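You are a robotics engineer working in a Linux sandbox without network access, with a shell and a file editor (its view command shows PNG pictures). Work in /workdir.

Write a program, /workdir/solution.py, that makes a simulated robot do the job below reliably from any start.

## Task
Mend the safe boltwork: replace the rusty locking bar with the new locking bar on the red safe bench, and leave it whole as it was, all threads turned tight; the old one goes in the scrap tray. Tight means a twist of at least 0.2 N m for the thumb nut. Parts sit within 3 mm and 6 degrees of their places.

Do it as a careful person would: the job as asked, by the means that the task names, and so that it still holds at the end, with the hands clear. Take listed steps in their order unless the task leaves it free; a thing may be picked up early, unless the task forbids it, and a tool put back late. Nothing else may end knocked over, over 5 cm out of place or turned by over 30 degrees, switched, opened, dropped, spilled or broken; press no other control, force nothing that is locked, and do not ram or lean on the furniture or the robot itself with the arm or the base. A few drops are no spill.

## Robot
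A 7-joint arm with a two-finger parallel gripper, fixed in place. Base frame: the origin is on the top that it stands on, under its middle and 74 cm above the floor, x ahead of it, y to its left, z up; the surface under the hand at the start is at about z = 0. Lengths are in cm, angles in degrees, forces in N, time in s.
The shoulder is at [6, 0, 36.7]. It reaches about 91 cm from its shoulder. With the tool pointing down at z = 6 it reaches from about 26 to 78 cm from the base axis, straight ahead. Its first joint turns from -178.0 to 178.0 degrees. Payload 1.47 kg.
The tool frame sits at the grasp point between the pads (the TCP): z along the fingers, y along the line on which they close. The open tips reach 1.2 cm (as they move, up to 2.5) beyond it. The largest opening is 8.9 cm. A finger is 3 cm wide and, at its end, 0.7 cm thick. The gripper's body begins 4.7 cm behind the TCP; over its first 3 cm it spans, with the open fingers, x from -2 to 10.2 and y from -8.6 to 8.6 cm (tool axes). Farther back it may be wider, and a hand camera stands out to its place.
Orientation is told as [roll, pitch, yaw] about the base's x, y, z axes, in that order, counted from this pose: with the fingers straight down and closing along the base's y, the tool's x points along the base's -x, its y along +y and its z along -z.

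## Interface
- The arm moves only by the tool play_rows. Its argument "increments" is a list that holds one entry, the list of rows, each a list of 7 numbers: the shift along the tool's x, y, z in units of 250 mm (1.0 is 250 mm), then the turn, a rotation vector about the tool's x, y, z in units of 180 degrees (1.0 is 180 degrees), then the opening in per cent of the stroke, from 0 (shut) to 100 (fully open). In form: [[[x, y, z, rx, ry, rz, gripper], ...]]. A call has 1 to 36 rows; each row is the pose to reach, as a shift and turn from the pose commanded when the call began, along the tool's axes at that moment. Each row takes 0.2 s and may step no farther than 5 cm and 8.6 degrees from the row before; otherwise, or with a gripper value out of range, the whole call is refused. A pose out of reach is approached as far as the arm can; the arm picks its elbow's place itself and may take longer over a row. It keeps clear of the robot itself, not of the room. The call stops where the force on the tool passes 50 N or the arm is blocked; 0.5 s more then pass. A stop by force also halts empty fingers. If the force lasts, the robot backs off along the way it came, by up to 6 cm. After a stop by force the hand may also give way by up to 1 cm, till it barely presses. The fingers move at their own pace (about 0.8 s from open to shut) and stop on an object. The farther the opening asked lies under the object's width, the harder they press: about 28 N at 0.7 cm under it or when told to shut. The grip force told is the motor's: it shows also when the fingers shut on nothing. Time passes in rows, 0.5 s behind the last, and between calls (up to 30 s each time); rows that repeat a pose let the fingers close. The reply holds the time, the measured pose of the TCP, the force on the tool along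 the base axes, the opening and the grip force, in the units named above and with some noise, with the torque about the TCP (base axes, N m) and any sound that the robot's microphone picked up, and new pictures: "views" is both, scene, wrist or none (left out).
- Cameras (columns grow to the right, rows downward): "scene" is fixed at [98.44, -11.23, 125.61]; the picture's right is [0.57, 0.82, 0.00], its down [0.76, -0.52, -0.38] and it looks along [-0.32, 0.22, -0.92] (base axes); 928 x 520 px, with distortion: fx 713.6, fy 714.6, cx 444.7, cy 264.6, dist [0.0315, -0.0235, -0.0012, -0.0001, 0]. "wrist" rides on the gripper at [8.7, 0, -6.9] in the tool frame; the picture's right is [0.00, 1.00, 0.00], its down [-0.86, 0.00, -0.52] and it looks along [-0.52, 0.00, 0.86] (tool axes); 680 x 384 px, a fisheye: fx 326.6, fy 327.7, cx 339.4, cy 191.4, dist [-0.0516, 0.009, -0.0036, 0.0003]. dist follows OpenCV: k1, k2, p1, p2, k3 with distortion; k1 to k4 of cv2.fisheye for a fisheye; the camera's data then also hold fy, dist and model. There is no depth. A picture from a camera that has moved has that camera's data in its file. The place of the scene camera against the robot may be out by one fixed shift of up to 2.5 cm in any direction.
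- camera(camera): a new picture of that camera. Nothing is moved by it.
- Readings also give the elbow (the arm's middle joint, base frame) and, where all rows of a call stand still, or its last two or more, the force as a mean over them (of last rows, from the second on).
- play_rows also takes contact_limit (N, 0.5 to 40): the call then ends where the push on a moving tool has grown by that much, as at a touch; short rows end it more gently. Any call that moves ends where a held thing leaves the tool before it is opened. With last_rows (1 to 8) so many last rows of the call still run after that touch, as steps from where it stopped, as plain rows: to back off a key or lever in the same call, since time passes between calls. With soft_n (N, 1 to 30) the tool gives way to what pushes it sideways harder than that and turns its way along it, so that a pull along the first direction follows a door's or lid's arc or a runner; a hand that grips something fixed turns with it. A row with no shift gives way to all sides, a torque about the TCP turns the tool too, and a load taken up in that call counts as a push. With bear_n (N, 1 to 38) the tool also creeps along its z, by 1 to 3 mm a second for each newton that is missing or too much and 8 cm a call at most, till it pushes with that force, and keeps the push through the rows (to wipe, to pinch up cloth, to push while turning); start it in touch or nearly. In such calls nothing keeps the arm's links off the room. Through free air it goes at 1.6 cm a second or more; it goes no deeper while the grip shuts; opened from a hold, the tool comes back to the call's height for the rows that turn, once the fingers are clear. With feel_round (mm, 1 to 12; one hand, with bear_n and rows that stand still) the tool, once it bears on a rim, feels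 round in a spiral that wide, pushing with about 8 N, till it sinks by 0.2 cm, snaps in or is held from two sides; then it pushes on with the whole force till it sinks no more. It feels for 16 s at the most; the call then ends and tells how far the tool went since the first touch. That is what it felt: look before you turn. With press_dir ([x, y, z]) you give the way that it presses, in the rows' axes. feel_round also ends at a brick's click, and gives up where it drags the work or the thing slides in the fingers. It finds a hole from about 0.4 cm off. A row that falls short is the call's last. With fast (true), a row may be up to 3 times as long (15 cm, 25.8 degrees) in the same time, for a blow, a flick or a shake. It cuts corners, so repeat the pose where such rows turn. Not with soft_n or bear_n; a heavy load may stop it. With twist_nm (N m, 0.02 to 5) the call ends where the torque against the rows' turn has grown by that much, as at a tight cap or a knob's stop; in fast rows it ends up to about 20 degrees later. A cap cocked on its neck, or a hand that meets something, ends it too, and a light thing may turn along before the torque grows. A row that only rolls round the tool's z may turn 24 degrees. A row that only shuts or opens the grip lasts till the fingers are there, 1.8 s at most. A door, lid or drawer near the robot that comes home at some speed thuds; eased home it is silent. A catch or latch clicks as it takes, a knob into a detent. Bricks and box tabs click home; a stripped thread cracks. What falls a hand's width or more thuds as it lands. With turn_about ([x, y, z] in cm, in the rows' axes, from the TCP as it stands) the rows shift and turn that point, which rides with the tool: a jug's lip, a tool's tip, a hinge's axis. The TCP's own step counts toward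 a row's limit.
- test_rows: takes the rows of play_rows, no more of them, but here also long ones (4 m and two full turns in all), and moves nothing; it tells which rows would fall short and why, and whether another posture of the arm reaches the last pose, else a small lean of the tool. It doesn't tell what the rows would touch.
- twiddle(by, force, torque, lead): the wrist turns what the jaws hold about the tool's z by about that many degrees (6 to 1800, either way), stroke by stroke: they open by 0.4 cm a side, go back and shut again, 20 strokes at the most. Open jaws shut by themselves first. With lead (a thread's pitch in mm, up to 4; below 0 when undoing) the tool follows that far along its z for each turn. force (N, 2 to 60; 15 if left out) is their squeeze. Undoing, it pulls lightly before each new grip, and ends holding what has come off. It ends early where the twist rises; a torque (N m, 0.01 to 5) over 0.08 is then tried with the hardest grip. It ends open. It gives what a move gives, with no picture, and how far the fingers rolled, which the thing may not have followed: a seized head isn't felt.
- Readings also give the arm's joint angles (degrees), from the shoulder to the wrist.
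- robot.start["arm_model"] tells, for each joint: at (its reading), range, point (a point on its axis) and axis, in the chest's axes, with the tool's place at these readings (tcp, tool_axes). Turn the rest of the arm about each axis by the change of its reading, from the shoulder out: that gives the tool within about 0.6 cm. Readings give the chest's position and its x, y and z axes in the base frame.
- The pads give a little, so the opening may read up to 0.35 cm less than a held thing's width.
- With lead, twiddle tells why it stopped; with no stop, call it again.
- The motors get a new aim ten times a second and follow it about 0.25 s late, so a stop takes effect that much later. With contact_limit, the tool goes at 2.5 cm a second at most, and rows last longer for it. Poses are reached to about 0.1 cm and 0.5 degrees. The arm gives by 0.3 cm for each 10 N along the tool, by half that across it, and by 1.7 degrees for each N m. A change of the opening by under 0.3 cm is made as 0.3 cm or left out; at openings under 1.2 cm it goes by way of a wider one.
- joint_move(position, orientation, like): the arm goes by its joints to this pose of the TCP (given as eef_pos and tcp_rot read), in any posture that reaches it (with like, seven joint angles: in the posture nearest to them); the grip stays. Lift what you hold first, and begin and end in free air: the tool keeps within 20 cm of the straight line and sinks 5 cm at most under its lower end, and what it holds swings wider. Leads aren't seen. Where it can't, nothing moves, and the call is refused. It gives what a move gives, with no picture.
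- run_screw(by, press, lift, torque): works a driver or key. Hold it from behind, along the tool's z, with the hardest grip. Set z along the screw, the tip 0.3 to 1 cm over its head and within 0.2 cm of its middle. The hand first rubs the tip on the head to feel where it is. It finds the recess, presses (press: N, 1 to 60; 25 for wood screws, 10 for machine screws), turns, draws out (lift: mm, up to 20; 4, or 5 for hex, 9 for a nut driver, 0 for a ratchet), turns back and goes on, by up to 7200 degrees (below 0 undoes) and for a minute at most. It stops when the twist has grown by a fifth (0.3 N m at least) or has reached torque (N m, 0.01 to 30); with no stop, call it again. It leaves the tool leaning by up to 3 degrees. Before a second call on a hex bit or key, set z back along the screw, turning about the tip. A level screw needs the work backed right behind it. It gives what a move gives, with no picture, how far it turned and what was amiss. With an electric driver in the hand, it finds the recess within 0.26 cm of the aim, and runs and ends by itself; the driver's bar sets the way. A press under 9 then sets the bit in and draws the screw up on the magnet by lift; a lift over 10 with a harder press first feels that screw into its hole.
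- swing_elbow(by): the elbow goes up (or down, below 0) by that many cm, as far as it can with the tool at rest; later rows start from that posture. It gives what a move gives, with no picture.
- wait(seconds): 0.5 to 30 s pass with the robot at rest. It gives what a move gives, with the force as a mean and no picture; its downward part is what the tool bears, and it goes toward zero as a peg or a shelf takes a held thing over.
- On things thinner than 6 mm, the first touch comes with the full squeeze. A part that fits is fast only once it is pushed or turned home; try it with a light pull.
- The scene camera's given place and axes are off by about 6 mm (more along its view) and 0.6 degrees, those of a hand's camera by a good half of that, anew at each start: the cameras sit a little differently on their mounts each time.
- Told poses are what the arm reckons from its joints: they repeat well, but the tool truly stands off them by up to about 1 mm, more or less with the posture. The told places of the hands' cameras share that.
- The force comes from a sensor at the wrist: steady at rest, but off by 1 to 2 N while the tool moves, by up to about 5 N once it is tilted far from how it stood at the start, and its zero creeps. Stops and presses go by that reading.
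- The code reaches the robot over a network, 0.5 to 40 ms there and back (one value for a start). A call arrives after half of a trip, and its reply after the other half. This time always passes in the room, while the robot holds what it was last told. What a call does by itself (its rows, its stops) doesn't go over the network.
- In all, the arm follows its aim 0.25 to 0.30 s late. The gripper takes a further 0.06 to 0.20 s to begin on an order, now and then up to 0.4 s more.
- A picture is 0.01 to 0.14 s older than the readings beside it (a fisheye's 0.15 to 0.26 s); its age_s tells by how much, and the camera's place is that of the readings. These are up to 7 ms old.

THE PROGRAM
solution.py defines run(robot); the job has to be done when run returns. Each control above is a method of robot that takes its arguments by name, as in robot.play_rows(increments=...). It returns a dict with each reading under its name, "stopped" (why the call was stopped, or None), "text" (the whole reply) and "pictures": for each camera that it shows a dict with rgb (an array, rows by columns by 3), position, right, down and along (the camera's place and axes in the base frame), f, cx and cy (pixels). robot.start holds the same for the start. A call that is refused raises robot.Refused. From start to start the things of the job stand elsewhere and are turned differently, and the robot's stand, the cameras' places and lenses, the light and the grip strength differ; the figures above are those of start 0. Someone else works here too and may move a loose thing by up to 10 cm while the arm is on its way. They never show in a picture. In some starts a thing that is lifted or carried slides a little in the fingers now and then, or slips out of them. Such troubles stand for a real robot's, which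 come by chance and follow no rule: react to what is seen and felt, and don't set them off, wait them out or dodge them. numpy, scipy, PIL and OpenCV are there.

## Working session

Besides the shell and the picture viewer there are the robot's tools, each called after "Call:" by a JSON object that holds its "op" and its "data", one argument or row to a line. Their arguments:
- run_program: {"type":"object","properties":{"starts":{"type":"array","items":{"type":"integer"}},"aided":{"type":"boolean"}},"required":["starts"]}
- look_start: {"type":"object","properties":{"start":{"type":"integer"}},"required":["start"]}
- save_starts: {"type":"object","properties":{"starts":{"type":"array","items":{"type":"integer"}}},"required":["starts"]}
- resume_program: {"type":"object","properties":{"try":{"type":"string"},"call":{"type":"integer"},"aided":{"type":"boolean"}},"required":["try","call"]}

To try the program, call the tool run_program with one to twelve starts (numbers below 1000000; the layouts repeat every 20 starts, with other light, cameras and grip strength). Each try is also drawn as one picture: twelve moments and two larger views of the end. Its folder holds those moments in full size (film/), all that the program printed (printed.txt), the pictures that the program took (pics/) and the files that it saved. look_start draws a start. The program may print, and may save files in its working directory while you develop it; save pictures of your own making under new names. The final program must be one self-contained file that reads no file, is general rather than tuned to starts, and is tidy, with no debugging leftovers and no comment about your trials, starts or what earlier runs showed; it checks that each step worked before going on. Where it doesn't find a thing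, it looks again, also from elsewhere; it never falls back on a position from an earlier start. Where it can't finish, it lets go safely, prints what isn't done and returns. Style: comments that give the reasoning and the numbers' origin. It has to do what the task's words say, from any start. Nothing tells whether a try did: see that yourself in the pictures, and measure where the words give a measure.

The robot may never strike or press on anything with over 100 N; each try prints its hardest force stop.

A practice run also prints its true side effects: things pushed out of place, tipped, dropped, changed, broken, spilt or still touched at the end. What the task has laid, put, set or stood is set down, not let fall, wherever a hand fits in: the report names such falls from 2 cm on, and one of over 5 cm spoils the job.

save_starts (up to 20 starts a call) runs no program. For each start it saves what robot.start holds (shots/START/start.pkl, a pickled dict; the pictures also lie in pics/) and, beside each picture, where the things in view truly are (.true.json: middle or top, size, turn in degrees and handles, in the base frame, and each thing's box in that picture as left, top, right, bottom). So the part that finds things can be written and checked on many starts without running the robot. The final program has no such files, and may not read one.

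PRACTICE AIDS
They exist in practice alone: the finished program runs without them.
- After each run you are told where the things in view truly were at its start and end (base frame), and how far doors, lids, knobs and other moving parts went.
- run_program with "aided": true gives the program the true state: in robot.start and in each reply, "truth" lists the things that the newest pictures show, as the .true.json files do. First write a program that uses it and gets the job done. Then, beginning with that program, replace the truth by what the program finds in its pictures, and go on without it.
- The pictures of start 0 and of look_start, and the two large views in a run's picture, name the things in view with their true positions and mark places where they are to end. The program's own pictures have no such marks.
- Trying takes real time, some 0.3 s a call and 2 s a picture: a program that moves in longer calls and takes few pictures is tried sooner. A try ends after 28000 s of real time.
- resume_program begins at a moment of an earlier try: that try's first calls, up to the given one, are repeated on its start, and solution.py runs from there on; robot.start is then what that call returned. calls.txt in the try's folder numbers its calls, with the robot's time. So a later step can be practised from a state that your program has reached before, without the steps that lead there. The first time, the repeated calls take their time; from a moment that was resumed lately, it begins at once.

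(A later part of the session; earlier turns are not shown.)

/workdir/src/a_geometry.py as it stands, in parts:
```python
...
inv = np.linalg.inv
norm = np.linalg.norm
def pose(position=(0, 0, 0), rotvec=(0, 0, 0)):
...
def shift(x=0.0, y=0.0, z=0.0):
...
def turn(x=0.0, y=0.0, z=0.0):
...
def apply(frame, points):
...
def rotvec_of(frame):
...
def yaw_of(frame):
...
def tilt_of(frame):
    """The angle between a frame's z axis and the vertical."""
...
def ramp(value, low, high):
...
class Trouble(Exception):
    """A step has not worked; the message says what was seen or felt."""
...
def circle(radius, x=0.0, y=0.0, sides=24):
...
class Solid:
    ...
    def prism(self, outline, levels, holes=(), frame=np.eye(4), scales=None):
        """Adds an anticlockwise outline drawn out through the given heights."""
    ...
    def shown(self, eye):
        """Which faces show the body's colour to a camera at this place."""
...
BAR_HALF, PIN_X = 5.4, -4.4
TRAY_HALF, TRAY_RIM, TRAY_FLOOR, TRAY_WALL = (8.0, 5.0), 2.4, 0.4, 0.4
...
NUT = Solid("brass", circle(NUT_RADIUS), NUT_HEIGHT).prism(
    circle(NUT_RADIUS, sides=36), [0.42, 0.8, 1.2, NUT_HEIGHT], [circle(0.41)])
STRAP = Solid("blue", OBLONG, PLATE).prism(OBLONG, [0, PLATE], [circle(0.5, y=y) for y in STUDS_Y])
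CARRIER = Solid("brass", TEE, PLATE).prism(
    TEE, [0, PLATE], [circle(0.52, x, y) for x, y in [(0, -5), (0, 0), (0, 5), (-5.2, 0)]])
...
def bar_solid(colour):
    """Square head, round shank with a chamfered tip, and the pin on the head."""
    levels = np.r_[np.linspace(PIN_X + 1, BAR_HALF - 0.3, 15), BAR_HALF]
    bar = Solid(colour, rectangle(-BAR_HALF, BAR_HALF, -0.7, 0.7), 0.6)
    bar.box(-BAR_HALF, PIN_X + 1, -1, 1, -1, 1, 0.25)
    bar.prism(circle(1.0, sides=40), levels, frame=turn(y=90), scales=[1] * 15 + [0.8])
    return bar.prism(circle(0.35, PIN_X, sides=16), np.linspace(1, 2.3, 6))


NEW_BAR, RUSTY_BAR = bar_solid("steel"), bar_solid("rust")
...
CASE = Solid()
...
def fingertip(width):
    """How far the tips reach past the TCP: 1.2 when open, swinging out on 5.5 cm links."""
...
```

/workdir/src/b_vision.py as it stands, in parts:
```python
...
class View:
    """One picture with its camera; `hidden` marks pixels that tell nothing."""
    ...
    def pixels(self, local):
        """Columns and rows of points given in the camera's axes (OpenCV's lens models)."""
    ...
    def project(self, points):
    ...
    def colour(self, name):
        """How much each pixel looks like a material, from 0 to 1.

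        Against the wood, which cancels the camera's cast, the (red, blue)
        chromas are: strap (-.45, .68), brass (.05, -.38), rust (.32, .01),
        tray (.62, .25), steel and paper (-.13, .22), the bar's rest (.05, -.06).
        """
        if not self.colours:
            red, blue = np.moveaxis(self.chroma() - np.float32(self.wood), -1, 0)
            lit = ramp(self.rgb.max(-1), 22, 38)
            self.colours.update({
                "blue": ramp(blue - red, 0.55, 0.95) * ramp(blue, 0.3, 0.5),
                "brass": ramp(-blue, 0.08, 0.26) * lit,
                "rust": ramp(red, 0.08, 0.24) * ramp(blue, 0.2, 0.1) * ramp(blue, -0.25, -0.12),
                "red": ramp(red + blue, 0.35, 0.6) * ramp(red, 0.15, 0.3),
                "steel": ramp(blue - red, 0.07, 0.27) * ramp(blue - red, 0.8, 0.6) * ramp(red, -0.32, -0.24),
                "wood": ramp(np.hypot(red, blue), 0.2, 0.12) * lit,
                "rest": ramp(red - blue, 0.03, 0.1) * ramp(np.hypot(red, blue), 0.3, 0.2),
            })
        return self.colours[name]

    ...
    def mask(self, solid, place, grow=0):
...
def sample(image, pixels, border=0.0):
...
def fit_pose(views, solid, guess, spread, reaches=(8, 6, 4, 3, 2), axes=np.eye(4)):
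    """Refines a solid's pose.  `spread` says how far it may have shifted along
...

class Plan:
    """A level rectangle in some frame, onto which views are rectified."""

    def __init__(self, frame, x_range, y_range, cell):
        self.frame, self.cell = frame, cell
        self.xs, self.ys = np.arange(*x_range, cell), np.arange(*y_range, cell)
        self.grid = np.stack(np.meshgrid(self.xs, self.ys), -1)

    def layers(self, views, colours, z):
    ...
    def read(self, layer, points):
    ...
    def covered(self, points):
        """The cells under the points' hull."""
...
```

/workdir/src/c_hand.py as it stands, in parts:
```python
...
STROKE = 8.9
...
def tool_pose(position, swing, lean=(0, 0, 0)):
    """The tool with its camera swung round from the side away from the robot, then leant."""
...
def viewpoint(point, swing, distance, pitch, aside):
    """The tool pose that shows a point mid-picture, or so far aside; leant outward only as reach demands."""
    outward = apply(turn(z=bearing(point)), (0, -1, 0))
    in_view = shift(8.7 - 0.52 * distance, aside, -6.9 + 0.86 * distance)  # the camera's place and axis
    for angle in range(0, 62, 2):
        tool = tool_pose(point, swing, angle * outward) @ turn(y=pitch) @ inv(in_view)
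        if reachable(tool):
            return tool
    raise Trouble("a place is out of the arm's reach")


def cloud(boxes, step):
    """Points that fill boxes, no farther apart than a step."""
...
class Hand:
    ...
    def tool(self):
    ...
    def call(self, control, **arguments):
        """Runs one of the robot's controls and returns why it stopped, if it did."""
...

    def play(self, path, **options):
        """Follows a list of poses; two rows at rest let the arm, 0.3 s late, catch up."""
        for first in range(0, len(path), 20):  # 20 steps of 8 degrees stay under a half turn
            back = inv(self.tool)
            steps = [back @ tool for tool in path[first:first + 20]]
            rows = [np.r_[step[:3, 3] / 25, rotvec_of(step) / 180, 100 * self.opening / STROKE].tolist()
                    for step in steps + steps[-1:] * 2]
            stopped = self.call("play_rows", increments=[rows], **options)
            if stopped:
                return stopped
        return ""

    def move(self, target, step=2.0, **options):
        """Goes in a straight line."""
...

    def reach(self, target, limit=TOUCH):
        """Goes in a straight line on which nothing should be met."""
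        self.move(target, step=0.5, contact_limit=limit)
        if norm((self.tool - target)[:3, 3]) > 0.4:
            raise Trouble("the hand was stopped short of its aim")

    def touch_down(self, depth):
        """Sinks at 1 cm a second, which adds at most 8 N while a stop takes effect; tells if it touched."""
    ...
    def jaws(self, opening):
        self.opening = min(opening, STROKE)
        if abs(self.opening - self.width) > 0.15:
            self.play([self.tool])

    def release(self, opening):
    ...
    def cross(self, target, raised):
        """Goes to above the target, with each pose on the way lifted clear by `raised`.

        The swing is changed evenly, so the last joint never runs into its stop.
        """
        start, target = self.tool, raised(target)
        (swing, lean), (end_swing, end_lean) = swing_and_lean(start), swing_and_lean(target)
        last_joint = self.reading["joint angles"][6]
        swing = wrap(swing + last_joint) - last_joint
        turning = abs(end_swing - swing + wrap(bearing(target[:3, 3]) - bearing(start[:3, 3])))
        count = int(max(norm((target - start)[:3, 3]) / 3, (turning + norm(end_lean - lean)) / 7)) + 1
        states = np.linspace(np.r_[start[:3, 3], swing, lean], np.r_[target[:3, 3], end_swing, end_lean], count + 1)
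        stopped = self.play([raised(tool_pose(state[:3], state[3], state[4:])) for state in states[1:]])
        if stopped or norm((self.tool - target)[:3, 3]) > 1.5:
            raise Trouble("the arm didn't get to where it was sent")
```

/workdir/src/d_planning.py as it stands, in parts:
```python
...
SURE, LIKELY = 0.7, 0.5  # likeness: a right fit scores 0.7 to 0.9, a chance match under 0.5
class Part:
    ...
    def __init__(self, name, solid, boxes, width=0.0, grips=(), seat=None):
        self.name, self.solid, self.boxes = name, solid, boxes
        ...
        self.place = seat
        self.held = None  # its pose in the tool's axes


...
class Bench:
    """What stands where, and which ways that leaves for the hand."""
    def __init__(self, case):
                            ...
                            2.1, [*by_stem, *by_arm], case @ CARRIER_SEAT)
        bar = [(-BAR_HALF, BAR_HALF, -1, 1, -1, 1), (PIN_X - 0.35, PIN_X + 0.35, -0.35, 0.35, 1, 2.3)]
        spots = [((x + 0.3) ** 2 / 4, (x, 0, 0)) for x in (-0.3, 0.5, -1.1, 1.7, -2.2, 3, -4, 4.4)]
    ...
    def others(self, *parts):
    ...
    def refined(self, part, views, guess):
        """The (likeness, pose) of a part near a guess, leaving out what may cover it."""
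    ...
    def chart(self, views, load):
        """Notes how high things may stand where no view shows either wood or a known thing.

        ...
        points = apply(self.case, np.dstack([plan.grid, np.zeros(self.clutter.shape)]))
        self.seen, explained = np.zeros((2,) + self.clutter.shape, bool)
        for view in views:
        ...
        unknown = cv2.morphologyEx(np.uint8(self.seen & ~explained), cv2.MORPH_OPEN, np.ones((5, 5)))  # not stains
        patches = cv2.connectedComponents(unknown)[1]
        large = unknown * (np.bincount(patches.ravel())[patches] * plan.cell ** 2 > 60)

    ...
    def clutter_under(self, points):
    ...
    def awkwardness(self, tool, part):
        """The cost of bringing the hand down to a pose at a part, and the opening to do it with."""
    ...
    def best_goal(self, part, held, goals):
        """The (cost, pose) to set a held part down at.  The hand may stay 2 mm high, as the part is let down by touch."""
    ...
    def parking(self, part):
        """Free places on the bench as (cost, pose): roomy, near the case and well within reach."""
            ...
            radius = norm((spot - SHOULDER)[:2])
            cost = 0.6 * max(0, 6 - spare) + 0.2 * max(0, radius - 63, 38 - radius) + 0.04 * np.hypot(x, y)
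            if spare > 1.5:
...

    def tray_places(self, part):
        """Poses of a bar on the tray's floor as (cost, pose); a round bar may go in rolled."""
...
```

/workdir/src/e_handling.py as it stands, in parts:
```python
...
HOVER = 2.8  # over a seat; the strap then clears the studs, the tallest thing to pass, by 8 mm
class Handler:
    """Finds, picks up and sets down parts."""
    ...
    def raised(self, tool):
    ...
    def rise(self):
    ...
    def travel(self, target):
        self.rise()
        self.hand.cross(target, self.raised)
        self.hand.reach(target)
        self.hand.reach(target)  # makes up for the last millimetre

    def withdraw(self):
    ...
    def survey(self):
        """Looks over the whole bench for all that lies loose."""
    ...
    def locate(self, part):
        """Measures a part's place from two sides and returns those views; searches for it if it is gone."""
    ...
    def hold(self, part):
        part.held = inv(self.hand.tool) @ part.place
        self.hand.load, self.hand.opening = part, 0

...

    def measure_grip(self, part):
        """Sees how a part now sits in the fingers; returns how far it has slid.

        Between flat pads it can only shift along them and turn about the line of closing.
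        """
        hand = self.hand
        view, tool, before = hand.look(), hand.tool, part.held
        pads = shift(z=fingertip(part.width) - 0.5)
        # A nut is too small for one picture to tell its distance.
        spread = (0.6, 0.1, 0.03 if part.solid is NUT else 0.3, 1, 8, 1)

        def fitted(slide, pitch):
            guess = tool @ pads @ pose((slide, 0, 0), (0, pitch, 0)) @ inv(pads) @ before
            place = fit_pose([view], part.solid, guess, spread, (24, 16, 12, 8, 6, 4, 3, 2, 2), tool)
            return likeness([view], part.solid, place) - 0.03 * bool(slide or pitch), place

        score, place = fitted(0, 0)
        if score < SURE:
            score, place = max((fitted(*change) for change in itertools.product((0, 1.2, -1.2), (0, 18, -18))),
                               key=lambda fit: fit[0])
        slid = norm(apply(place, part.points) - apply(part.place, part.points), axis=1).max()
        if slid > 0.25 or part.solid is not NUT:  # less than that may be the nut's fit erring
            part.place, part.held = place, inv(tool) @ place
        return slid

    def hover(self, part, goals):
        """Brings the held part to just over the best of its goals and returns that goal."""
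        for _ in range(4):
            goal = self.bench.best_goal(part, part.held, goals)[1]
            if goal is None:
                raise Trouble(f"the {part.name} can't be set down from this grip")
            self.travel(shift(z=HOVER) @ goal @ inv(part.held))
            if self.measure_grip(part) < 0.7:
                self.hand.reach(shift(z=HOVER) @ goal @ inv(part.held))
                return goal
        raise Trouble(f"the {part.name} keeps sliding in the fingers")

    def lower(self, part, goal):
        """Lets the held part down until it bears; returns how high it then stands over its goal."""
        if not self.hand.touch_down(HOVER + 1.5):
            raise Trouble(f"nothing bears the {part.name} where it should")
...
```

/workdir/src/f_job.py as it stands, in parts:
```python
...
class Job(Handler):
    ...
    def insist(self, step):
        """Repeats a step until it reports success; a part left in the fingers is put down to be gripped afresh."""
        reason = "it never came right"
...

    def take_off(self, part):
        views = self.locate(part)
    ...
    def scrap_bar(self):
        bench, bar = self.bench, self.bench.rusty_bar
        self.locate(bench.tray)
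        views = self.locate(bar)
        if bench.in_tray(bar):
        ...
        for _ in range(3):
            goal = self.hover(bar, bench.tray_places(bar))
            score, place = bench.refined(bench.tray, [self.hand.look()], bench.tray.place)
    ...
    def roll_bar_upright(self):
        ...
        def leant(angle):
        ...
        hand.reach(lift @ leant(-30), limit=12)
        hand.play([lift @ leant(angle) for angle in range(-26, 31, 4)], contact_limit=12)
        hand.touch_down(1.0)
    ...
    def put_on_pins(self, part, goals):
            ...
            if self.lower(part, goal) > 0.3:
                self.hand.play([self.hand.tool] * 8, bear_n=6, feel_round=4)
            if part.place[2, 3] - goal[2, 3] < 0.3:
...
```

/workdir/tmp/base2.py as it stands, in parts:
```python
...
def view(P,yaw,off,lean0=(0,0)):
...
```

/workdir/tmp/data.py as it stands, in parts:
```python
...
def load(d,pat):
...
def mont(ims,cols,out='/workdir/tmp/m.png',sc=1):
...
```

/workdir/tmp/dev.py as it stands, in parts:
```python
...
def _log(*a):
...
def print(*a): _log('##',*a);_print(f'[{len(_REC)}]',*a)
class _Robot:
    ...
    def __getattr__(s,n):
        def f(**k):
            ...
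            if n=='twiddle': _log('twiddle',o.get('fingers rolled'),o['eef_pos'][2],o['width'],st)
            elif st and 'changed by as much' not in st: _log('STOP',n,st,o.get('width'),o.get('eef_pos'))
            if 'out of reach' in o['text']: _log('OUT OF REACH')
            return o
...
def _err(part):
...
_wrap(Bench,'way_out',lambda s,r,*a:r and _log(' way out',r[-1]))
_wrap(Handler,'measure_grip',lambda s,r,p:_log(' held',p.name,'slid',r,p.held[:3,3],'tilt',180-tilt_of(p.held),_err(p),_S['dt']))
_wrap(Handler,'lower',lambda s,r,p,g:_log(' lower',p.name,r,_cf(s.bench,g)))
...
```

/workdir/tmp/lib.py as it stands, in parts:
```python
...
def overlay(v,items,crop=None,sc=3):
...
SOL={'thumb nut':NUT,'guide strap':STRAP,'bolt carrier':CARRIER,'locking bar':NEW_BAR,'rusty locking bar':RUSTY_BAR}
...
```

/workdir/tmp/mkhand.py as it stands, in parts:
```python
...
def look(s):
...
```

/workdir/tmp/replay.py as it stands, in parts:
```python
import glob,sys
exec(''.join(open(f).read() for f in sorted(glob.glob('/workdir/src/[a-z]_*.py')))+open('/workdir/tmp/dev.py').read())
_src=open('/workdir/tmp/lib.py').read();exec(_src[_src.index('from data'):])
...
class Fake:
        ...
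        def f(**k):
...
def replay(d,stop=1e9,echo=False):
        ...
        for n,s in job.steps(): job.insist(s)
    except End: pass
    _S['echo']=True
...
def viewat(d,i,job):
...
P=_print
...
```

```bash
cd /workdir/tmp && sed -i 's/    except End: pass/    except (End,Trouble): pass/' replay.py && time python3 mkhand.py 008_start22 009_start26 009_start29 009_start32 009_start36 009_start38 | tail -1; nproc
cat > t12.py <<'E'
from replay import *
D=pickle.load(open('hand.pk','rb'))
def edge_scores(view,solid,places):
    facing,_=solid.shown(inv(places[0])@view.camera)
    _,_,own,beyond=solid.edges.T
    sharp=np.sum(solid.normals[own]*solid.normals[beyond],1)<0.9
    edges=solid.edges[facing[own]&(sharp&(own<beyond)|~facing[beyond])]
    pts=solid.points[edges[:,:2]]
    ends=view.project(np.einsum('pij,ekj->peki',places[:,:3,:3],pts)+places[:,None,None,:3,3])
    along=ends[...,1,:]-ends[...,0,:];L=norm(along,axis=-1,keepdims=True)+1e-9
    n=along[...,::-1]*(-1,1)/L;mid=ends.mean(-2)
    im=np.log(cv2.GaussianBlur(view.rgb,(0,0),.8)+15)
    c=norm(sample(im,mid+1.2*n)-sample(im,mid-1.2*n),axis=-1)
    t=norm(sample(im,mid+1.2*along/L)-sample(im,mid-1.2*along/L),axis=-1)
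    c=np.maximum(c-t,0);c=c/(c+.15)
    h=sample(view.hidden,mid,1.)
    return (c*(1-h)+.2*h).mean(1)
ims=[]
import time
for d in D:
    if d['name']!=sys.argv[1]: continue
    sol=SOL[d['name'].replace('new ','')]
    v=View(d['pic'],d['wood'],d['corr']);v.hidden=d['hidden'];tool=d['tool'];pads=shift(z=fingertip(2)-.5)
    t=time.time();ch=np.array([(0,0,0)]+list(itertools.product(np.arange(-1.5,1.51,.06),np.arange(-.3,.61,.15),np.arange(-16,16.1,1))))
    pl=np.array([tool@pads@pose((x,0,z),(0,p,0))@inv(pads)@d['first'] for x,z,p in ch])
    s=edge_scores(v,sol,pl);i=s.argmax()
    far=(np.abs(ch[:,0]-ch[i,0])>.4)|(np.abs(ch[:,2]-ch[i,2])>5);j=np.flatnonzero(far)[s[far].argmax()]
    P(d['run'][-2:],d['call'],ch[i],s[i].round(2),'zero',s[0].round(2),'2nd',ch[j],s[j].round(2),round(time.time()-t,1))
    ims.append(overlay(v,[(RUSTY_BAR if sol is NEW_BAR else sol,pl[i])],(270,100,410,384),2.5))
mont(ims[:12:2]+ims[12::8][:2],4)
E
python3 t12.py 'new locking bar' | head -34
```

```text
113
2
29 225 [0.06 0.15 0.  ] 0.41 zero 0.25 2nd [-0.84  0.6   4.  ] 0.35 1.8
29 231 [-0.06  0.3  -1.  ] 0.37 zero 0.21 2nd [-0.84  0.6   3.  ] 0.34 1.6
29 240 [-0.06  0.3  -1.  ] 0.36 zero 0.24 2nd [ 0.36 -0.3   4.  ] 0.29 1.8
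29 245 [-0.06  0.3  -1.  ] 0.33 zero 0.21 2nd [ 0.36 -0.15  2.  ] 0.29 1.7
29 250 [-0.06  0.3  -1.  ] 0.34 zero 0.21 2nd [ 0.36 -0.3   4.  ] 0.29 1.7
29 269 [-0.12  0.3  -6.  ] 0.39 zero 0.25 2nd [ 0.3  -0.15 -2.  ] 0.32 1.6
32 192 [-0.06  0.    2.  ] 0.44 zero 0.43 2nd [-0.66  0.45  0.  ] 0.41 1.4
32 196 [-0.96  0.45  8.  ] 0.41 zero 0.37 2nd [-0.78  0.15 15.  ] 0.4 1.6
36 214 [-0.18  0.3  -1.  ] 0.35 zero 0.3 2nd [ 0.24 -0.3   4.  ] 0.3 1.7
36 219 [-0.24  0.3  -1.  ] 0.38 zero 0.35 2nd [-0.36  0.6  -7.  ] 0.34 1.6
36 224 [-0.18  0.3  -1.  ] 0.43 zero 0.41 2nd [ 0.24 -0.3   2.  ] 0.36 1.8
36 231 [0. 0. 1.] 0.43 zero 0.41 2nd [-0.3  0.6 -6. ] 0.36 1.8
38 193 [-0.06  0.   -1.  ] 0.43 zero 0.42 2nd [-0.06 -0.3  -8.  ] 0.33 1.5
38 197 [-0.06  0.   -1.  ] 0.41 zero 0.39 2nd [  1.02   0.6  -16.  ] 0.33 1.3
38 204 [-0.18  0.3  -2.  ] 0.36 zero 0.31 2nd [-0.78  0.    6.  ] 0.31 1.5
38 209 [-0.18  0.3  -2.  ] 0.33 zero 0.31 2nd [-0.78  0.    5.  ] 0.31 1.7
38 227 [-0.12  0.15 -1.  ] 0.39 zero 0.39 2nd [-1.14  0.3   2.  ] 0.32 1.4
38 231 [0. 0. 0.] 0.38 zero 0.38 2nd [  1.08   0.6  -15.  ] 0.34 1.5
38 238 [-0.06  0.    0.  ] 0.34 zero 0.34 2nd [-0.96  0.15  4.  ] 0.32 1.6
38 243 [-0.12  0.15 -1.  ] 0.36 zero 0.34 2nd [-0.84  0.    5.  ] 0.33 1.5
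38 261 [-0.06  0.    0.  ] 0.34 zero 0.33 2nd [0.06 0.6  6.  ] 0.3 1.5
38 265 [  1.14   0.45 -15.  ] 0.35 zero 0.28 2nd [-0.12  0.15 -1.  ] 0.33 1.6
38 272 [-1.44  0.    8.  ] 0.29 zero 0.25 2nd [-0.12  0.15 -1.  ] 0.28 1.5
38 277 [-1.44  0.    8.  ] 0.3 zero 0.25 2nd [-0.84  0.    5.  ] 0.29 1.6
38 295 [-0.12  0.15 -1.  ] 0.39 zero 0.36 2nd [0.06 0.45 5.  ] 0.31 1.6
38 299 [-0.06  0.   -1.  ] 0.37 zero 0.34 2nd [  1.14   0.3  -14.  ] 0.34 1.5
38 306 [-0.18  0.15 -1.  ] 0.36 zero 0.34 2nd [-1.5  0.   8. ] 0.31 1.5
38 311 [-0.06  0.   -1.  ] 0.38 zero 0.36 2nd [-1.38 -0.15  9.  ] 0.32 1.6
38 329 [-0.06  0.   -1.  ] 0.35 zero 0.34 2nd [-1.08  0.3   2.  ] 0.3 1.5
38 333 [-0.06  0.   -1.  ] 0.33 zero 0.32 2nd [  1.2  -0.3 -15. ] 0.33 1.5
38 340 [-0.18  0.15 -1.  ] 0.33 zero 0.3 2nd [-0.84  0.    5.  ] 0.29 1.6
38 345 [-0.3  0.3 -2. ] 0.34 zero 0.32 2nd [-1.26 -0.15  9.  ] 0.29 1.5
38 363 [-0.12  0.15 -1.  ] 0.38 zero 0.35 2nd [0.  0.6 5. ] 0.32 1.4
38 367 [-0.06  0.   -1.  ] 0.35 zero 0.33 2nd [  1.02   0.45 -15.  ] 0.34 1.6
real	1m58.108s
user	1m57.547s
sys	0m0.286s
```

```bash
cd /workdir && grep -H " held " runs/00[89]*/log.txt | grep -v "new locking" | awk '{for(i=1;i<=NF;i++) if($i=="slid" && $(i+1)>0.24) print}' | cut -c9-170; grep -H "twiddle" runs/009_start36/log.txt | head -12 | cut -c22-200
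```

```text
_start29/log.txt:[150 612]  held bolt carrier slid 0.32 [2.89 0.03 2.9 ] tilt 3.62 err [-0.07 -0.07 -0.09] yaw 0 truetilt 4 0.6
_start32/log.txt:[335 1118]  held thumb nut slid 1.5 [-1.18 -0.01  2.78] tilt 29.14 err [-0.06 -0.74 -0.07] yaw -36 truetilt 0 0.8
_start32/log.txt:[340 1124]  held thumb nut slid 1.02 [-0.48 -0.02  3.11] tilt 4.23 err [-0.01 -0.13 -0.45] yaw -39 truetilt 29 0.8
_start32/log.txt:[370 1176]  held thumb nut slid 0.28 [-0.32 -0.02  2.82] tilt 2.79 err [-0.07 -0.11 -0.07] yaw -21 truetilt 0 0.9
_start36/log.txt:[95 622]  held thumb nut slid 0.26 [-0.25  0.    2.8 ] tilt 2.86 err [ 0.18  0.08 -0.18] yaw 24 truetilt 1 0.8
_start38/log.txt:[41 264]  held thumb nut slid 0.29 [-0.18  0.01  2.76] tilt 8.68 err [-0.08 -0.01  0.17] yaw 170 truetilt 0 0.9
_start38/log.txt:[47 274]  held thumb nut slid 0.32 [0.07 0.02 2.77] tilt 0.5 err [ 0.02 -0.13  0.1 ] yaw 171 truetilt 9 0.7
txt:[33 125] twiddle -911.0 11.06 3.71 None
txt:[36 200] twiddle -900.0 11.41 3.71 None
txt:[39 253] twiddle -414.0 11.7 3.68 it turns too hard, or the strokes slip, at about 0.47 N m
txt:[48 329] twiddle -383.0 11.63 3.81 None
txt:[51 339] twiddle -160.0 12.01 2.59 it has come off its thread and is still held
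txt:[78 460] twiddle -911.0 11.08 3.71 None
txt:[81 535] twiddle -900.0 11.56 3.71 None
txt:[84 589] twiddle -413.0 11.56 3.68 it turns too hard, or the strokes slip, at about 0.50 N m
txt:[93 620] twiddle -191.0 12.08 2.4 it has come off its thread and is still held
```

```bash
cd /workdir && python3 tmp/calls.py 009_start36 33 51 | grep -v camera | cut -c1-330; grep -H "twiddle" runs/009_start{26,29,32,38}/log.txt | grep -v None | cut -c10-130
```

```text
33 twid None {'force': 30, 'by': -1800, 'lead': -1.25} [62.78, 16.82, 11.06] F [0.0, 0.0, -0.2] w 3.71 0.0  ['fingers rolled: -911.0', 'strokes: 7']
35 play [-0.1, -0.0, -0.1, -0.3, 0.6, 0.0, 3.7] {'contact_limit': 4.0} [62.88, 16.84, 11.15] F [0.0, 0.2, -0.4] w 3.71 0.0  
36 twid None {'force': 30, 'by': -1800, 'lead': -1.25} [62.88, 16.87, 11.41] F [-0.3, 0.2, 0.2] w 3.71 0.1  ['fingers rolled: -900.0', 'strokes: 6']
38 play [0.0, -0.0, -0.1, -0.3, 0.7, 0.0, 3.7] {'contact_limit': 4.0} [62.89, 16.85, 11.51] F [-0.2, 0.3, 0.5] w 3.71 0.0  
39 twid None {'force': 30, 'by': -1800, 'lead': -1.25} [62.84, 16.81, 11.7] F [0.1, 0.0, 0.2] w 3.68 0.1 it turns too hard, or the strokes slip, at about 0.47 N m ['fingers rolled: -414.0', 'strokes: 5']
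40 play [-0.0, 0.0, -2.3, -0.0, -0.0, -0.0, 3.7] {'contact_limit': 20} [62.86, 16.79, 14.04] F [0.1, 0.0, 0.0] w 3.68 0.1  
41 play [-0.2, -0.4, -1.5, 0.3, 0.2, 64.2, 3.7]  [62.46, 17.02, 15.53] F [-0.4, 0.2, -0.1] w 3.68 0.0  
43 play [0.3, 0.4, -0.0, -0.2, 0.0, -79.8, 3.7]  [62.59, 16.48, 15.5] F [-0.1, 0.1, -0.3] w 3.68 0.1  
45 play [0.4, 0.0, 1.5, 0.2, -0.1, 39.7, 3.8]  [62.82, 16.84, 14.11] F [0.0, 0.0, -0.1] w 3.68 0.1  
46 play [0.1, 0.0, 2.6, 0.0, 0.1, 0.2, 3.8] {'contact_limit': 4.0} [62.87, 16.87, 11.45] F [-0.1, -0.2, -0.1] w 3.68 0.2  
47 play [-0.0, 0.0, -0.1, 0.0, 0.1, 0.3, 3.8] {'contact_limit': 4.0} [62.88, 16.75, 11.58] F [-0.1, 0.1, -0.2] w 3.68 0.1  
48 twid None {'force': 30, 'by': -1800, 'lead': -1.25} [62.82, 16.78, 11.63] F [-0.1, 0.1, 0.2] w 3.81 0.1  ['fingers rolled: -383.0', 'strokes: 8']
50 play [0.1, 0.0, 0.2, 0.3, 0.2, -0.0, 3.8] {'contact_limit': 4.0} [62.87, 16.85, 11.45] F [-0.1, -0.1, 0.1] w 3.81 0.1  
51 twid None {'force': 30, 'by': -1800, 'lead': -1.25} [62.89, 16.94, 12.01] F [-0.1, -0.2, -0.5] w 2.59 26.6 it has come off its thread and is still held ['fingers rolled: -160.0', 'strokes: 2']
start26/log.txt:[42 301] twiddle -170.0 12.04 2.42 it has come off its thread and is still held
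start26/log.txt:[78 637] twiddle -540.0 12.05 2.55 it has come off its thread and is still held
start29/log.txt:[39 243] twiddle -540.0 12.03 2.39 it has come off its thread and is still held
start29/log.txt:[72 477] twiddle -540.0 11.96 2.39 it has come off its thread and is still held
start32/log.txt:[39 228] twiddle -540.0 12.14 2.4 it has come off its thread and is still held
start32/log.txt:[72 477] twiddle -600.0 12.29 2.57 it has come off its thread and is still held
start32/log.txt:[312 1077] twiddle 218.0 10.89 3.72 the twist at the wrist rose to the torque asked for
start32/log.txt:[390 1371] twiddle 234.0 10.7 3.77 the twist at the wrist rose to the torque asked for
start38/log.txt:[39 262] twiddle -599.0 12.11 2.56 it has come off its thread and is still held
start38/log.txt:[71 493] twiddle -540.0 11.97 2.4 it has come off its thread and is still held
```

```bash
cd /workdir/tmp && cat > t10.py <<'E'
from replay import *
ims=[]
for d,cs in [('009_start32',(335,340)),('009_start38',(41,))]:
    for c in cs:
        job=replay(d,c); v=viewat(d,c,job); b=job.hand.load
        ims.append(overlay(v,[(b.solid,b.place)],(260,190,420,350),3))
mont(ims,3)
E
python3 t10.py | grep -v '^\['; grep -A6 -B4 '^\[335' ../runs/009_start32/log.txt | cut -c1-170
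```

```text
[321 1093]  see thumb nut True [0.88] [-11.9 -16.6  -0.  -33.7   0. ] err [-0.04  0.02  0.  ] yaw -36 truetilt 0 0.0
[321 1093]  grip thumb nut [0.   0.   2.78] [-0.  0.  0.] [0. 4.] 0.3
[326 1102]  check thumb nut [0.92] 0.07
[331 1113]  held thumb nut slid 0.12 [ 0.03 -0.06  2.81] tilt 0.2 err [-0.04  0.04  0.04] yaw -36 truetilt 0 0.7
[335 1118]  held thumb nut slid 1.5 [-1.18 -0.01  2.78] tilt 29.14 err [-0.06 -0.74 -0.07] yaw -36 truetilt 0 0.8
[340 1124]  held thumb nut slid 1.02 [-0.48 -0.02  3.11] tilt 4.23 err [-0.01 -0.13 -0.45] yaw -39 truetilt 29 0.8
[345 1130]  held thumb nut slid 0.12 [-0.48 -0.02  3.11] tilt 4.23 err [-0.02 -0.34 -0.34] yaw -36 truetilt 4 0.7
[347 1134]  lower thumb nut 0.19 [-0.   2.5  8.7  0.   0. ]
[353 1144]  see thumb nut True [0.0, 0.0, 0.87] [ 11.4   0.2  -0.  -90.    0. ] err [-0.09  0.07  0.  ] yaw -21 truetilt 0 0.1
[357 1150]  see thumb nut True [0.87] [ 11.4   0.2  -0.  -90.1   0. ] err [-0.04  0.08  0.  ] yaw -21 truetilt 0 0.1
[357 1150]  grip thumb nut [-0.   -0.    2.78] [ -0.  -0. 160.] [0.27 4.  ] 0.1
```

View /workdir/tmp/m.png

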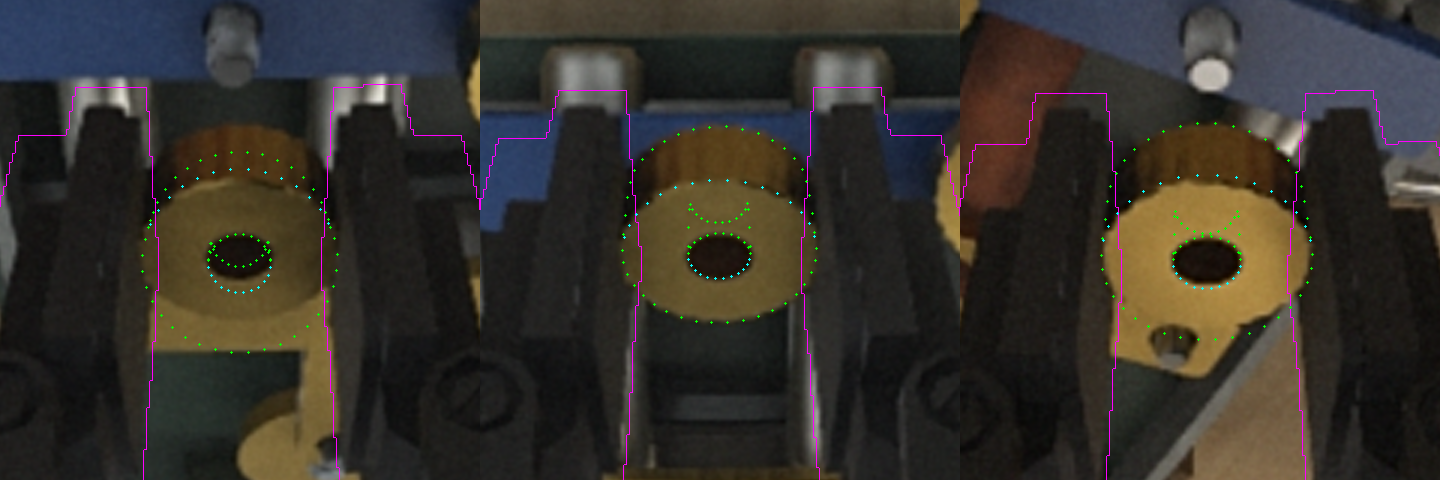

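```bash
cd /workdir/tmp && cat > t12.py <<'E'
from replay import *
import time
D=pickle.load(open('hand.pk','rb'))
def edge_scores(view,solid,places,blur):
    facing,_=solid.shown(inv(places[0])@view.camera)
    _,_,own,beyond=solid.edges.T
    sharp=np.sum(solid.normals[own]*solid.normals[beyond],1)<0.9
    edges=solid.edges[facing[own]&(sharp&(own<beyond)|~facing[beyond])]
    local=inv(view.camera)@places
    ends=view.pixels(np.float32(np.einsum('pij,ekj->peki',local[:,:3,:3],solid.points[edges[:,:2]],optimize=True)+local[:,None,None,:3,3]))
    along=ends[...,1,:]-ends[...,0,:];along/=norm(along,axis=-1,keepdims=True)+1e-9
    n=along[...,::-1]*np.float32((-1,1));mid=ends.mean(-2)
    im=np.log(cv2.GaussianBlur(view.rgb,(0,0),.8*blur)+15)
    c,t=(norm(sample(im,mid+1.2*blur*w)-sample(im,mid-1.2*blur*w),axis=-1) for w in (n,along))
    c=np.maximum(c-t,0);c=c/(c+.15)
    h=sample(view.hidden,mid,1.)
    return (c*(1-h)+.2*h).mean(1)
res={}
for d in D:
    if d['name'] not in sys.argv[1:]: continue
    sol=SOL[d['name'].replace('new ','')]
    v=View(d['pic'],d['wood'],d['corr']);v.hidden=d['hidden'];tool=d['tool'];pads=shift(z=fingertip(2)-.5)
    t=time.time();ch=np.array([(0,0,0)]+list(itertools.product(np.arange(-1.2,1.21,.075),np.arange(-.3,.61,.15),np.arange(-15,15.1,1.5))))
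    M=np.tile(np.eye(4),(len(ch),1,1));M[:,:3,:3]=Rotation.from_euler('y',ch[:,2:],degrees=True).as_matrix();M[:,[0,2],3]=ch[:,:2]
    pl=tool@pads@M@inv(pads)@d['first']
    s=edge_scores(v,sol,pl,1);i=s.argmax()
    mv=norm((pl-pl[0])[:,:3]@np.c_[sol.points[::9],np.ones(len(sol.points[::9]))].T,axis=1).max(1)
    near=mv<.3;a=np.flatnonzero(near)[s[near].argmax()];far=mv>.6;j=np.flatnonzero(far)[s[far].argmax()]
    P(d['run'][-2:],d['call'],d['name'][:5],'zero %.2f near %.2f far %.2f'%(s[0],s[a],s[j]),ch[i])
E
python3 t12.py 'thumb nut' | awk 'NR%2==0' | head -16;python3 t12.py  'guide strap' 'bolt carrier' 'rusty locking bar' | awk 'NR%2==0' | head -20
```

```text
26 51 thumb zero 0.45 near 0.49 far 0.48 [-0.38  0.3  -3.  ]
26 86 thumb zero 0.45 near 0.52 far 0.51 [-0.38  0.3   0.  ]
29 48 thumb zero 0.46 near 0.50 far 0.51 [-0.45  0.45 -6.  ]
29 81 thumb zero 0.47 near 0.51 far 0.50 [-0.38  0.3  -3.  ]
32 48 thumb zero 0.47 near 0.51 far 0.51 [-0.3  0.3 -4.5]
32 81 thumb zero 0.36 near 0.51 far 0.51 [-0.3   0.45 -1.5 ]
32 293 thumb zero 0.44 near 0.48 far 0.47 [-0.23  0.15 -1.5 ]
32 335 thumb zero 0.34 near 0.48 far 0.47 [-0.3   0.15 -4.5 ]
32 345 thumb zero 0.29 near 0.45 far 0.45 [ 0.07 -0.3  -4.5 ]
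32 370 thumb zero 0.20 near 0.50 far 0.50 [-0.38  0.15 -4.5 ]
36 60 thumb zero 0.50 near 0.51 far 0.50 [-0.15  0.15 -3.  ]
36 102 thumb zero 0.30 near 0.48 far 0.48 [-0.3   0.15 -3.  ]
38 47 thumb zero 0.49 near 0.51 far 0.51 [-0.3  0.3 -1.5]
38 80 thumb zero 0.50 near 0.50 far 0.48 [-0.15  0.15  0.  ]
26 114 guide zero 0.53 near 0.55 far 0.50 [-0.08  0.   -1.5 ]
26 141 bolt  zero 0.48 near 0.48 far 0.40 [0. 0. 0.]
26 170 rusty zero 0.35 near 0.35 far 0.32 [0. 0. 0.]
29 127 bolt  zero 0.48 near 0.51 far 0.44 [0.07 0.   1.5 ]
29 150 bolt  zero 0.29 near 0.46 far 0.43 [ 0.07  0.   -4.5 ]
29 192 rusty zero 0.38 near 0.44 far 0.41 [-0.08  0.    0.  ]
32 103 guide zero 0.47 near 0.53 far 0.52 [-0.23  0.15 -1.5 ]
32 130 bolt  zero 0.57 near 0.59 far 0.52 [-0.   0.  -1.5]
32 161 rusty zero 0.47 near 0.47 far 0.42 [0. 0. 0.]
32 236 bolt  zero 0.55 near 0.55 far 0.49 [0. 0. 0.]
32 262 guide zero 0.59 near 0.59 far 0.55 [0. 0. 0.]
36 124 guide zero 0.52 near 0.53 far 0.49 [-0.15  0.15 -1.5 ]
36 151 bolt  zero 0.54 near 0.54 far 0.49 [0. 0. 0.]
36 182 rusty zero 0.41 near 0.41 far 0.40 [0. 0. 0.]
38 102 guide zero 0.50 near 0.54 far 0.47 [-0.08  0.    0.  ]
38 129 bolt  zero 0.58 near 0.58 far 0.50 [0. 0. 0.]
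38 160 rusty zero 0.41 near 0.41 far 0.39 [-0.    0.15 -4.5 ]
```

```bash
cd /workdir && cat > tmp/ed.py <<'E'
def ed(f,*pairs):
    p='/workdir/src/'+f if not f.startswith('/') else f;s=open(p).read()
    for a,b in zip(pairs[::2],pairs[1::2]):
        if isinstance(a,tuple):
            assert s.count(a[0])==1,('start',s.count(a[0]),a[0]);i=s.index(a[0]);j=s.index(a[1],i+len(a[0])) if a[1] else len(s);s=s[:i]+b+s[j:]
        else:
            assert s.count(a)==1,(s.count(a),a);s=s.replace(a,b)
    open(p,'w').write(s)
E
cd tmp && cat > e1.py <<'E'
from ed import ed
ed('a_geometry.py','bar.prism(circle(0.35, PIN_X','bar.prism(circle(0.4, PIN_X')
ed('b_vision.py',''', steel and paper (-.13, .22), the bar's rest (.05, -.06).''',', steel and paper (-.13, .22).',
'''                "rest": ramp(red - blue, 0.03, 0.1) * ramp(np.hypot(red, blue), 0.3, 0.2),\n''','',
'class Plan:','''def edge_strength(view, solid, places):
    """How well a solid's edges fall on a picture's, whatever the colours, at each of many similar places.

    A right place scores 0.35 to 0.55, a wrong one 0.2 to 0.3.
    """
    facing, _ = solid.shown(inv(places[len(places) // 2]) @ view.camera)
    own, beyond = solid.edges[:, 2:].T
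    crease = (np.sum(solid.normals[own] * solid.normals[beyond], 1) < 0.9) & (own < beyond)
    corners = solid.points[solid.edges[facing[own] & (crease | ~facing[beyond]), :2]]
    ends = view.pixels(np.float32([apply(place, corners.reshape(-1, 3)) for place in inv(view.camera) @ places]))
    middles, along = (ends[:, 1::2] + ends[:, ::2]) / 2, ends[:, 1::2] - ends[:, ::2]
    along *= 1.2 / (norm(along, axis=-1, keepdims=True) + 1e-9)  # edges are blurred over some 2 px
    image = np.log(cv2.GaussianBlur(view.rgb, (0, 0), 0.8) + 15)
    across, lengthwise = (norm(sample(image, middles + step) - sample(image, middles - step), axis=-1)
                          for step in (along[..., ::-1] * (-1, 1), along))
    contrast = np.maximum(across - lengthwise, 0)
    hidden = sample(view.hidden, middles, 1.0)
    return np.mean((1 - hidden) * contrast / (contrast + 0.15) + hidden * 0.2, 1)


class Plan:''')
ed('c_hand.py','leant outward only as reach demands','leant only as far as reach demands',
'for angle in range(0, 62, 2):','for angle in sorted(range(-40, 62, 2), key=abs):',
('    def play(self','    def reach('),'''    def move(self, *targets, step=4.0, **options):
        """Goes from pose to pose in straight lines; two rows at rest let the arm, 0.3 s late, catch up."""
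        path = [self.tool]
        for target in targets:
            start, change = path[-1], inv(path[-1]) @ target
            count = int(max(norm(change[:3, 3]) / step, norm(rotvec_of(change)) / 7.5)) + 1
            path += [start @ pose(change[:3, 3] * share, rotvec_of(change) * share)
                     for share in np.arange(1, count + 1) / count]
        for first in range(1, len(path), 20):  # so many steps stay under a half turn
            changes = inv(self.tool) @ np.array(path[first:first + 20])
            rows = [np.r_[change[:3, 3] / 25, rotvec_of(change) / 180, 100 * self.opening / STROKE].tolist()
                    for change in changes]
            stopped = self.call("play_rows", increments=[rows + rows[-1:] * 2], **options)
            if stopped:
                return stopped
        return ""

''',
'self.play([self.tool])','self.move(self.tool)',
'self.play([raised(tool_pose(state[:3], state[3], state[4:])) for state in states[1:]])','self.move(*[raised(tool_pose(state[:3], state[3], state[4:])) for state in states[1:]])')
ed('d_planning.py',
'''        self.held = None  # its pose in the tool's axes
''','''        self.gripped = self.held = None  # its pose in the tool's axes: as it was taken, and now

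    def lowest(self, place):
        return apply(place, self.points)[:, 2].min()
''',
'(PIN_X - 0.35, PIN_X + 0.35, -0.35, 0.35, 1, 2.3)','(PIN_X - 0.4, PIN_X + 0.4, -0.4, 0.4, 1, 2.3)',
'where no view shows either wood or a known thing','where most views show neither wood nor a known thing',
('        self.seen, explained = np.zeros','        patches = '),'''        shown, explained = np.zeros((2,) + self.clutter.shape)
        for view in views:
            known = view.mask(CASE, self.case, 6) | (view.colour("wood") > 0.5)
            for part in self.others(load):
                known |= view.mask(part.solid, part.place, 8)
            pixels = view.project(points)
            shown += sample(~view.hidden, pixels)
            explained += sample(known & ~view.hidden, pixels)
        self.seen = shown > 0.5
        unknown = cv2.morphologyEx(np.uint8(explained < 0.45 * shown), cv2.MORPH_OPEN, np.ones((3, 3)))  # not stains
''',
('            cost = 0.6 * max(0, 6 - spare)','    def tray_places'),'''            detour = self.clutter_under(np.linspace(spot, self.case[:3, 3])).max()
            cost = 0.6 * max(0, 5 - spare) + 0.2 * max(0, radius - 63, 38 - radius) + 0.06 * (np.hypot(x, y) + detour)
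            if spare > 1.5:
                goals += [(cost, goal @ turn(z=yaw)) for yaw in range(0, 360, 60 if part.solid is NUT else 180)]
        return sorted(goals, key=lambda goal: goal[0])[:600]

''')
ed('e_handling.py',
'''        part.held = inv(self.hand.tool) @ part.place
''','''        part.gripped = part.held = inv(self.hand.tool) @ part.place
''',
('''        self.rise()
        self.measure_grip(part)

    def measure_grip''',None),'''
    def measure_grip(self, part):
        """Sees how a part now sits in the fingers; returns whether it has slid.

        Between flat pads it can only shift along them and turn about the line of closing.
        """
        view, tool = self.hand.look(), self.hand.tool
        pads = tool @ shift(z=fingertip(part.width) - 0.5)
        slides = [pose((x, 0, z), (0, pitch, 0)) for x, z, pitch in
                  itertools.product(np.linspace(-1.5, 1.5, 41), np.linspace(-0.3, 0.9, 9), np.linspace(-24, 24, 33))]
        places = pads @ np.array(slides) @ inv(pads) @ part.place
        corners = np.insert(cloud(part.boxes, 50), 3, 1, axis=1).T
        distances = norm((places - part.place) @ corners, axis=1).max(1)
        # The farther a slide, the better it has to fit to be believed; under 3 mm it may be the fit's own error.
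        best = np.argmax(edge_strength(view, part.solid, places) - 0.08 * np.sqrt(distances))
        slid = distances[best] > 0.3
        if slid:
            part.place = places[best]
        if part.solid in (STRAP, CARRIER):  # their holes have only a millimetre of play
            part.place = fit_pose([view], part.solid, part.place, (0.15, 0.1, 0.05, 0.5, 1.5, 1), (6, 4, 3, 2), tool)
        part.held = inv(tool) @ part.place
        return slid

    def hover(self, part, goals):
        """Brings the held part to just over the best of its goals and returns that goal."""
        for _ in range(4):
            goal = self.bench.best_goal(part, part.held, goals)[1]
            if goal is None:
                raise Trouble(f"the {part.name} can't be fitted from this grip")
            self.travel(shift(z=HOVER) @ goal @ inv(part.held))
            if not self.measure_grip(part):
                self.hand.reach(shift(z=HOVER) @ goal @ inv(part.held))
                return goal
            if part.solid is NUT:  # too small for one picture to tell which way it went
                break
        raise Trouble(f"the {part.name} has slid in the fingers")

    def lower(self, part, goal):
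        """Lets the held part down until it bears; returns how high it then stands over its goal."""
        if not self.hand.touch_down(HOVER + 1.5):
            raise Trouble(f"nothing bears the {part.name} where it should")
        return part.place[2, 3] - goal[2, 3]

    def let_go(self, part):
        opening = self.bench.awkwardness(shift(z=0.3) @ self.hand.tool, part)[1]
        self.hand.release(opening or part.width + 0.7)
        self.withdraw()

    def hover_to_lay(self, part, goals):
        """Like hover, where no exact fit is needed: a part that has slid and can't be levelled goes down askew."""
        self.rise()
        self.measure_grip(part)
        for held in (part.held, part.gripped):
            goal = self.bench.best_goal(part, held, goals)[1]
            if goal is not None:
                sag = part.lowest(goal) - part.lowest(goal @ inv(held) @ part.held)
                self.travel(shift(z=HOVER + sag) @ goal @ inv(held))
                return goal
        raise Trouble(f"there is no room to set the {part.name} down")

    def lay_down(self, part, goal, floor):
        """Lets go of the held part if it gets down to this floor, give or take an unseen slide."""
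        self.lower(part, goal)
        if part.lowest(part.place) > floor + 0.5:
            self.measure_grip(part)
        if part.lowest(part.place) > floor + 1.2:
            return False
        self.let_go(part)
        part.place = pose((*goal[:2, 3], floor - part.lowest(np.eye(4))), (0, 0, yaw_of(goal)))
        return True

    def park(self, part):
        """Sets the held part down on a free place of the bench."""
        if not self.lay_down(part, self.hover_to_lay(part, self.bench.parking(part)), 0):
            self.survey()
            raise Trouble(f"the {part.name} came to bear above the bench")
''')
ed('f_job.py',
('        """Repeats a step until','    def take_off'),'''        """Repeats a step until it reports success.

        After trouble, a part left in the fingers is put down to be gripped
        afresh; if trouble goes on, something may have been moved unseen.
        """
        troubles = []
        for _ in range(10):
            try:
                if self.hand.load:
                    self.park(self.hand.load)
                if len(troubles) > 1 and step != self.get_bearings:
                    self.survey()
                if step():
                    return
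            except Trouble as trouble:
                troubles.append(trouble)
                print(f"Trying again: {trouble}.")
        raise troubles[-1] if troubles else Trouble("a part never came to lie right")

''',
'''            self.rise()
            self.measure_grip(part)
''','',
('            goal = self.hover(bar, bench.tray_places','            self.locate(bench.tray)\n        raise'),'''            goal = self.hover_to_lay(bar, bench.tray_places(bar))
            score, place = bench.refined(bench.tray, [self.hand.look()], bench.tray.place)
            unmoved = score > LIKELY and norm((place - bench.tray.place)[:3, 3]) < 1
            if unmoved and self.lay_down(bar, goal, TRAY_FLOOR):
                return False
''',
'hand.play([lift @ leant(angle) for angle in range(-26, 31, 4)],','hand.move(*[lift @ leant(angle) for angle in range(-26, 31, 4)],',
'self.hand.play([self.hand.tool] * 8,','self.hand.move(*[self.hand.tool] * 8,')
E
python3 e1.py; grep -n "\.play(" ../src/*.py
cat > t13.py <<'E'
from replay import *
import time
D=pickle.load(open('hand.pk','rb'))
B=Bench(np.eye(4));parts={p.name:p for p in B.parts}
class H: pass
rng=np.random.default_rng(0);out={}
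for d in D[::int(sys.argv[2])]:
    p=parts[d['name']];v=View(d['pic'],d['wood'],d['corr']);v.hidden=d['hidden']
    h=Handler.__new__(Handler);h.hand=H();h.hand.tool=d['tool'];h.hand.look=lambda:v
    pads=shift(z=fingertip(2)-.5);k=float(sys.argv[1]);ch=k*np.array([rng.uniform(-.8,.8),rng.uniform(0,.5),rng.uniform(-10,10)])
    p.held=pads@inv(pose((ch[0],0,ch[1]),(0,ch[2],0)))@inv(pads)@d['first'];p.place=d['tool']@p.held
    t=time.time();r=h.measure_grip(p)
    out.setdefault(d['name'],[]).append(('*' if r else '')+'%.1f'%norm(apply(p.held,p.points)-apply(d['first'],p.points),axis=1).max())
for k in out: P(k,' '.join(out[k]))
P(time.time()-t)
E
(OMP_NUM_THREADS=1 python3 t13.py 0 1 >o1 2>&1 & OMP_NUM_THREADS=1 python3 t13.py 1 1 >o2 2>&1; wait; cat o1 o2)
```

```text
thumb nut 0.0 0.0 *0.6 0.0 0.0 0.0 0.0 0.0 0.0 0.0 *0.4 0.0 0.0 0.0 0.0 0.0 0.0 0.0 *0.4 0.0 *0.3 0.0 *0.3 0.0 0.0 0.0 0.0 0.0
guide strap 0.1 0.1 0.1 0.1 0.1 0.1 0.1 0.1 0.1 0.1 0.1
bolt carrier 0.1 0.1 0.2 0.1 *0.4 0.2 0.0 0.1 0.0 0.0 0.1 0.1 0.1 0.1
rusty locking bar 0.0 0.0 0.0 0.0 0.0 0.0 0.0 0.0 0.0 0.0
new locking bar 0.0 0.0 *0.5 0.0 0.0 *0.6 0.0 0.0 0.0 0.0 0.0 0.0 0.0 0.0 0.0 0.0 0.0 0.0 0.0 0.0 0.0 0.0 0.0 0.0 0.0 0.0 0.0 0.0 0.0 0.0 0.0 0.0 0.0 0.0 0.0 0.0 *0.3 0.0 0.0 0.0 0.0 0.0 *0.3 0.0 0.0 0.0 0.0 0.0 0.0 0.0
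0.5417733192443848
thumb nut *0.3 *0.1 *0.5 *0.3 *0.6 *0.5 *0.3 *0.1 *0.3 *0.2 *0.5 *0.5 *0.1 *0.1 *0.2 *0.3 *0.2 *0.3 *0.5 *0.3 0.4 *0.4 *0.4 *0.3 0.2 *0.5 *0.3 *0.1
guide strap *0.1 *0.1 *0.1 *0.2 *0.1 *0.1 *0.1 *0.2 *0.1 *0.1 *0.2
bolt carrier *0.1 *0.1 *0.2 *0.1 *0.3 0.3 *0.1 *0.1 *0.1 *0.1 *0.1 *0.1 *0.1 *0.1
rusty locking bar *0.1 *0.0 *0.1 *0.2 *0.2 *0.2 *0.2 *0.1 *0.1 *0.4
new locking bar *0.3 *0.6 *0.4 *0.2 *0.7 *0.8 *0.2 *0.6 *0.3 *0.5 *0.3 *0.1 *0.1 *0.2 *0.4 *0.5 *0.1 *0.0 *0.1 *0.5 *0.2 *2.9 *1.2 1.1 *0.1 *0.2 *0.2 *0.1 *0.4 *2.9 *0.6 *0.7 *0.2 *0.1 *0.1 *0.2 *0.3 *0.3 1.0 *3.1 *0.2 *0.3 *0.2 *0.5 *0.1 *0.2 *0.2 *0.2 *0.1 *0.2
0.5113174915313721
```

```bash
cd /workdir/tmp && cat > e2.py <<'E'
from ed import ed
ed('e_handling.py',
('        slides = [pose((x, 0, z)','        places = pads'),'''        # A nut is too small for one picture to tell its distance.
        depths = [0] if part.solid is NUT else np.linspace(-0.3, 0.9, 9)
        slides = [pose((x, 0, z), (0, pitch, 0))
                  for x, z, pitch in itertools.product(np.linspace(-1.5, 1.5, 41), depths, np.linspace(-24, 24, 33))]
''',
'''            if part.solid is NUT:  # too small for one picture to tell which way it went
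                break
''','','has slid in the fingers','keeps sliding in the fingers')
ed('/workdir/tmp/dev.py',
"'slid',r,p.held[:3,3],'tilt',180-tilt_of(p.held),_err(p),_S['dt']))","'SLID' if r else '',(p.held-p.gripped)[:3,3],'turn',rotvec_of(p.held@inv(p.gripped))[1],_err(p)))",
"o.get('width'),o.get('eef_pos'))","o.get('width'),o.get('eef_pos'))\n            if 'heard' in o['text']: _log('HEARD',o.get('heard'))")
E
python3 e2.py; cat > t14.py <<'E'
from replay import *
ims=[]
for d in ['008_start22','009_start26','009_start29','009_start32','009_start36','009_start38']:
    job=replay(d,26);b=job.bench
    m=np.dstack([b.clutter*9,b.seen*60,(b.clutter>0)*160])
    for p in b.parts[:4]:
        p.place=b.parking(p)[0][1]
    for p in b.parts: m[b.plan.covered(apply(p.place,p.points))]=200
    ims.append(m)
mont(ims,3,sc=1.3)
E
python3 t14.py | tail -3
```

```text
(no output)
```

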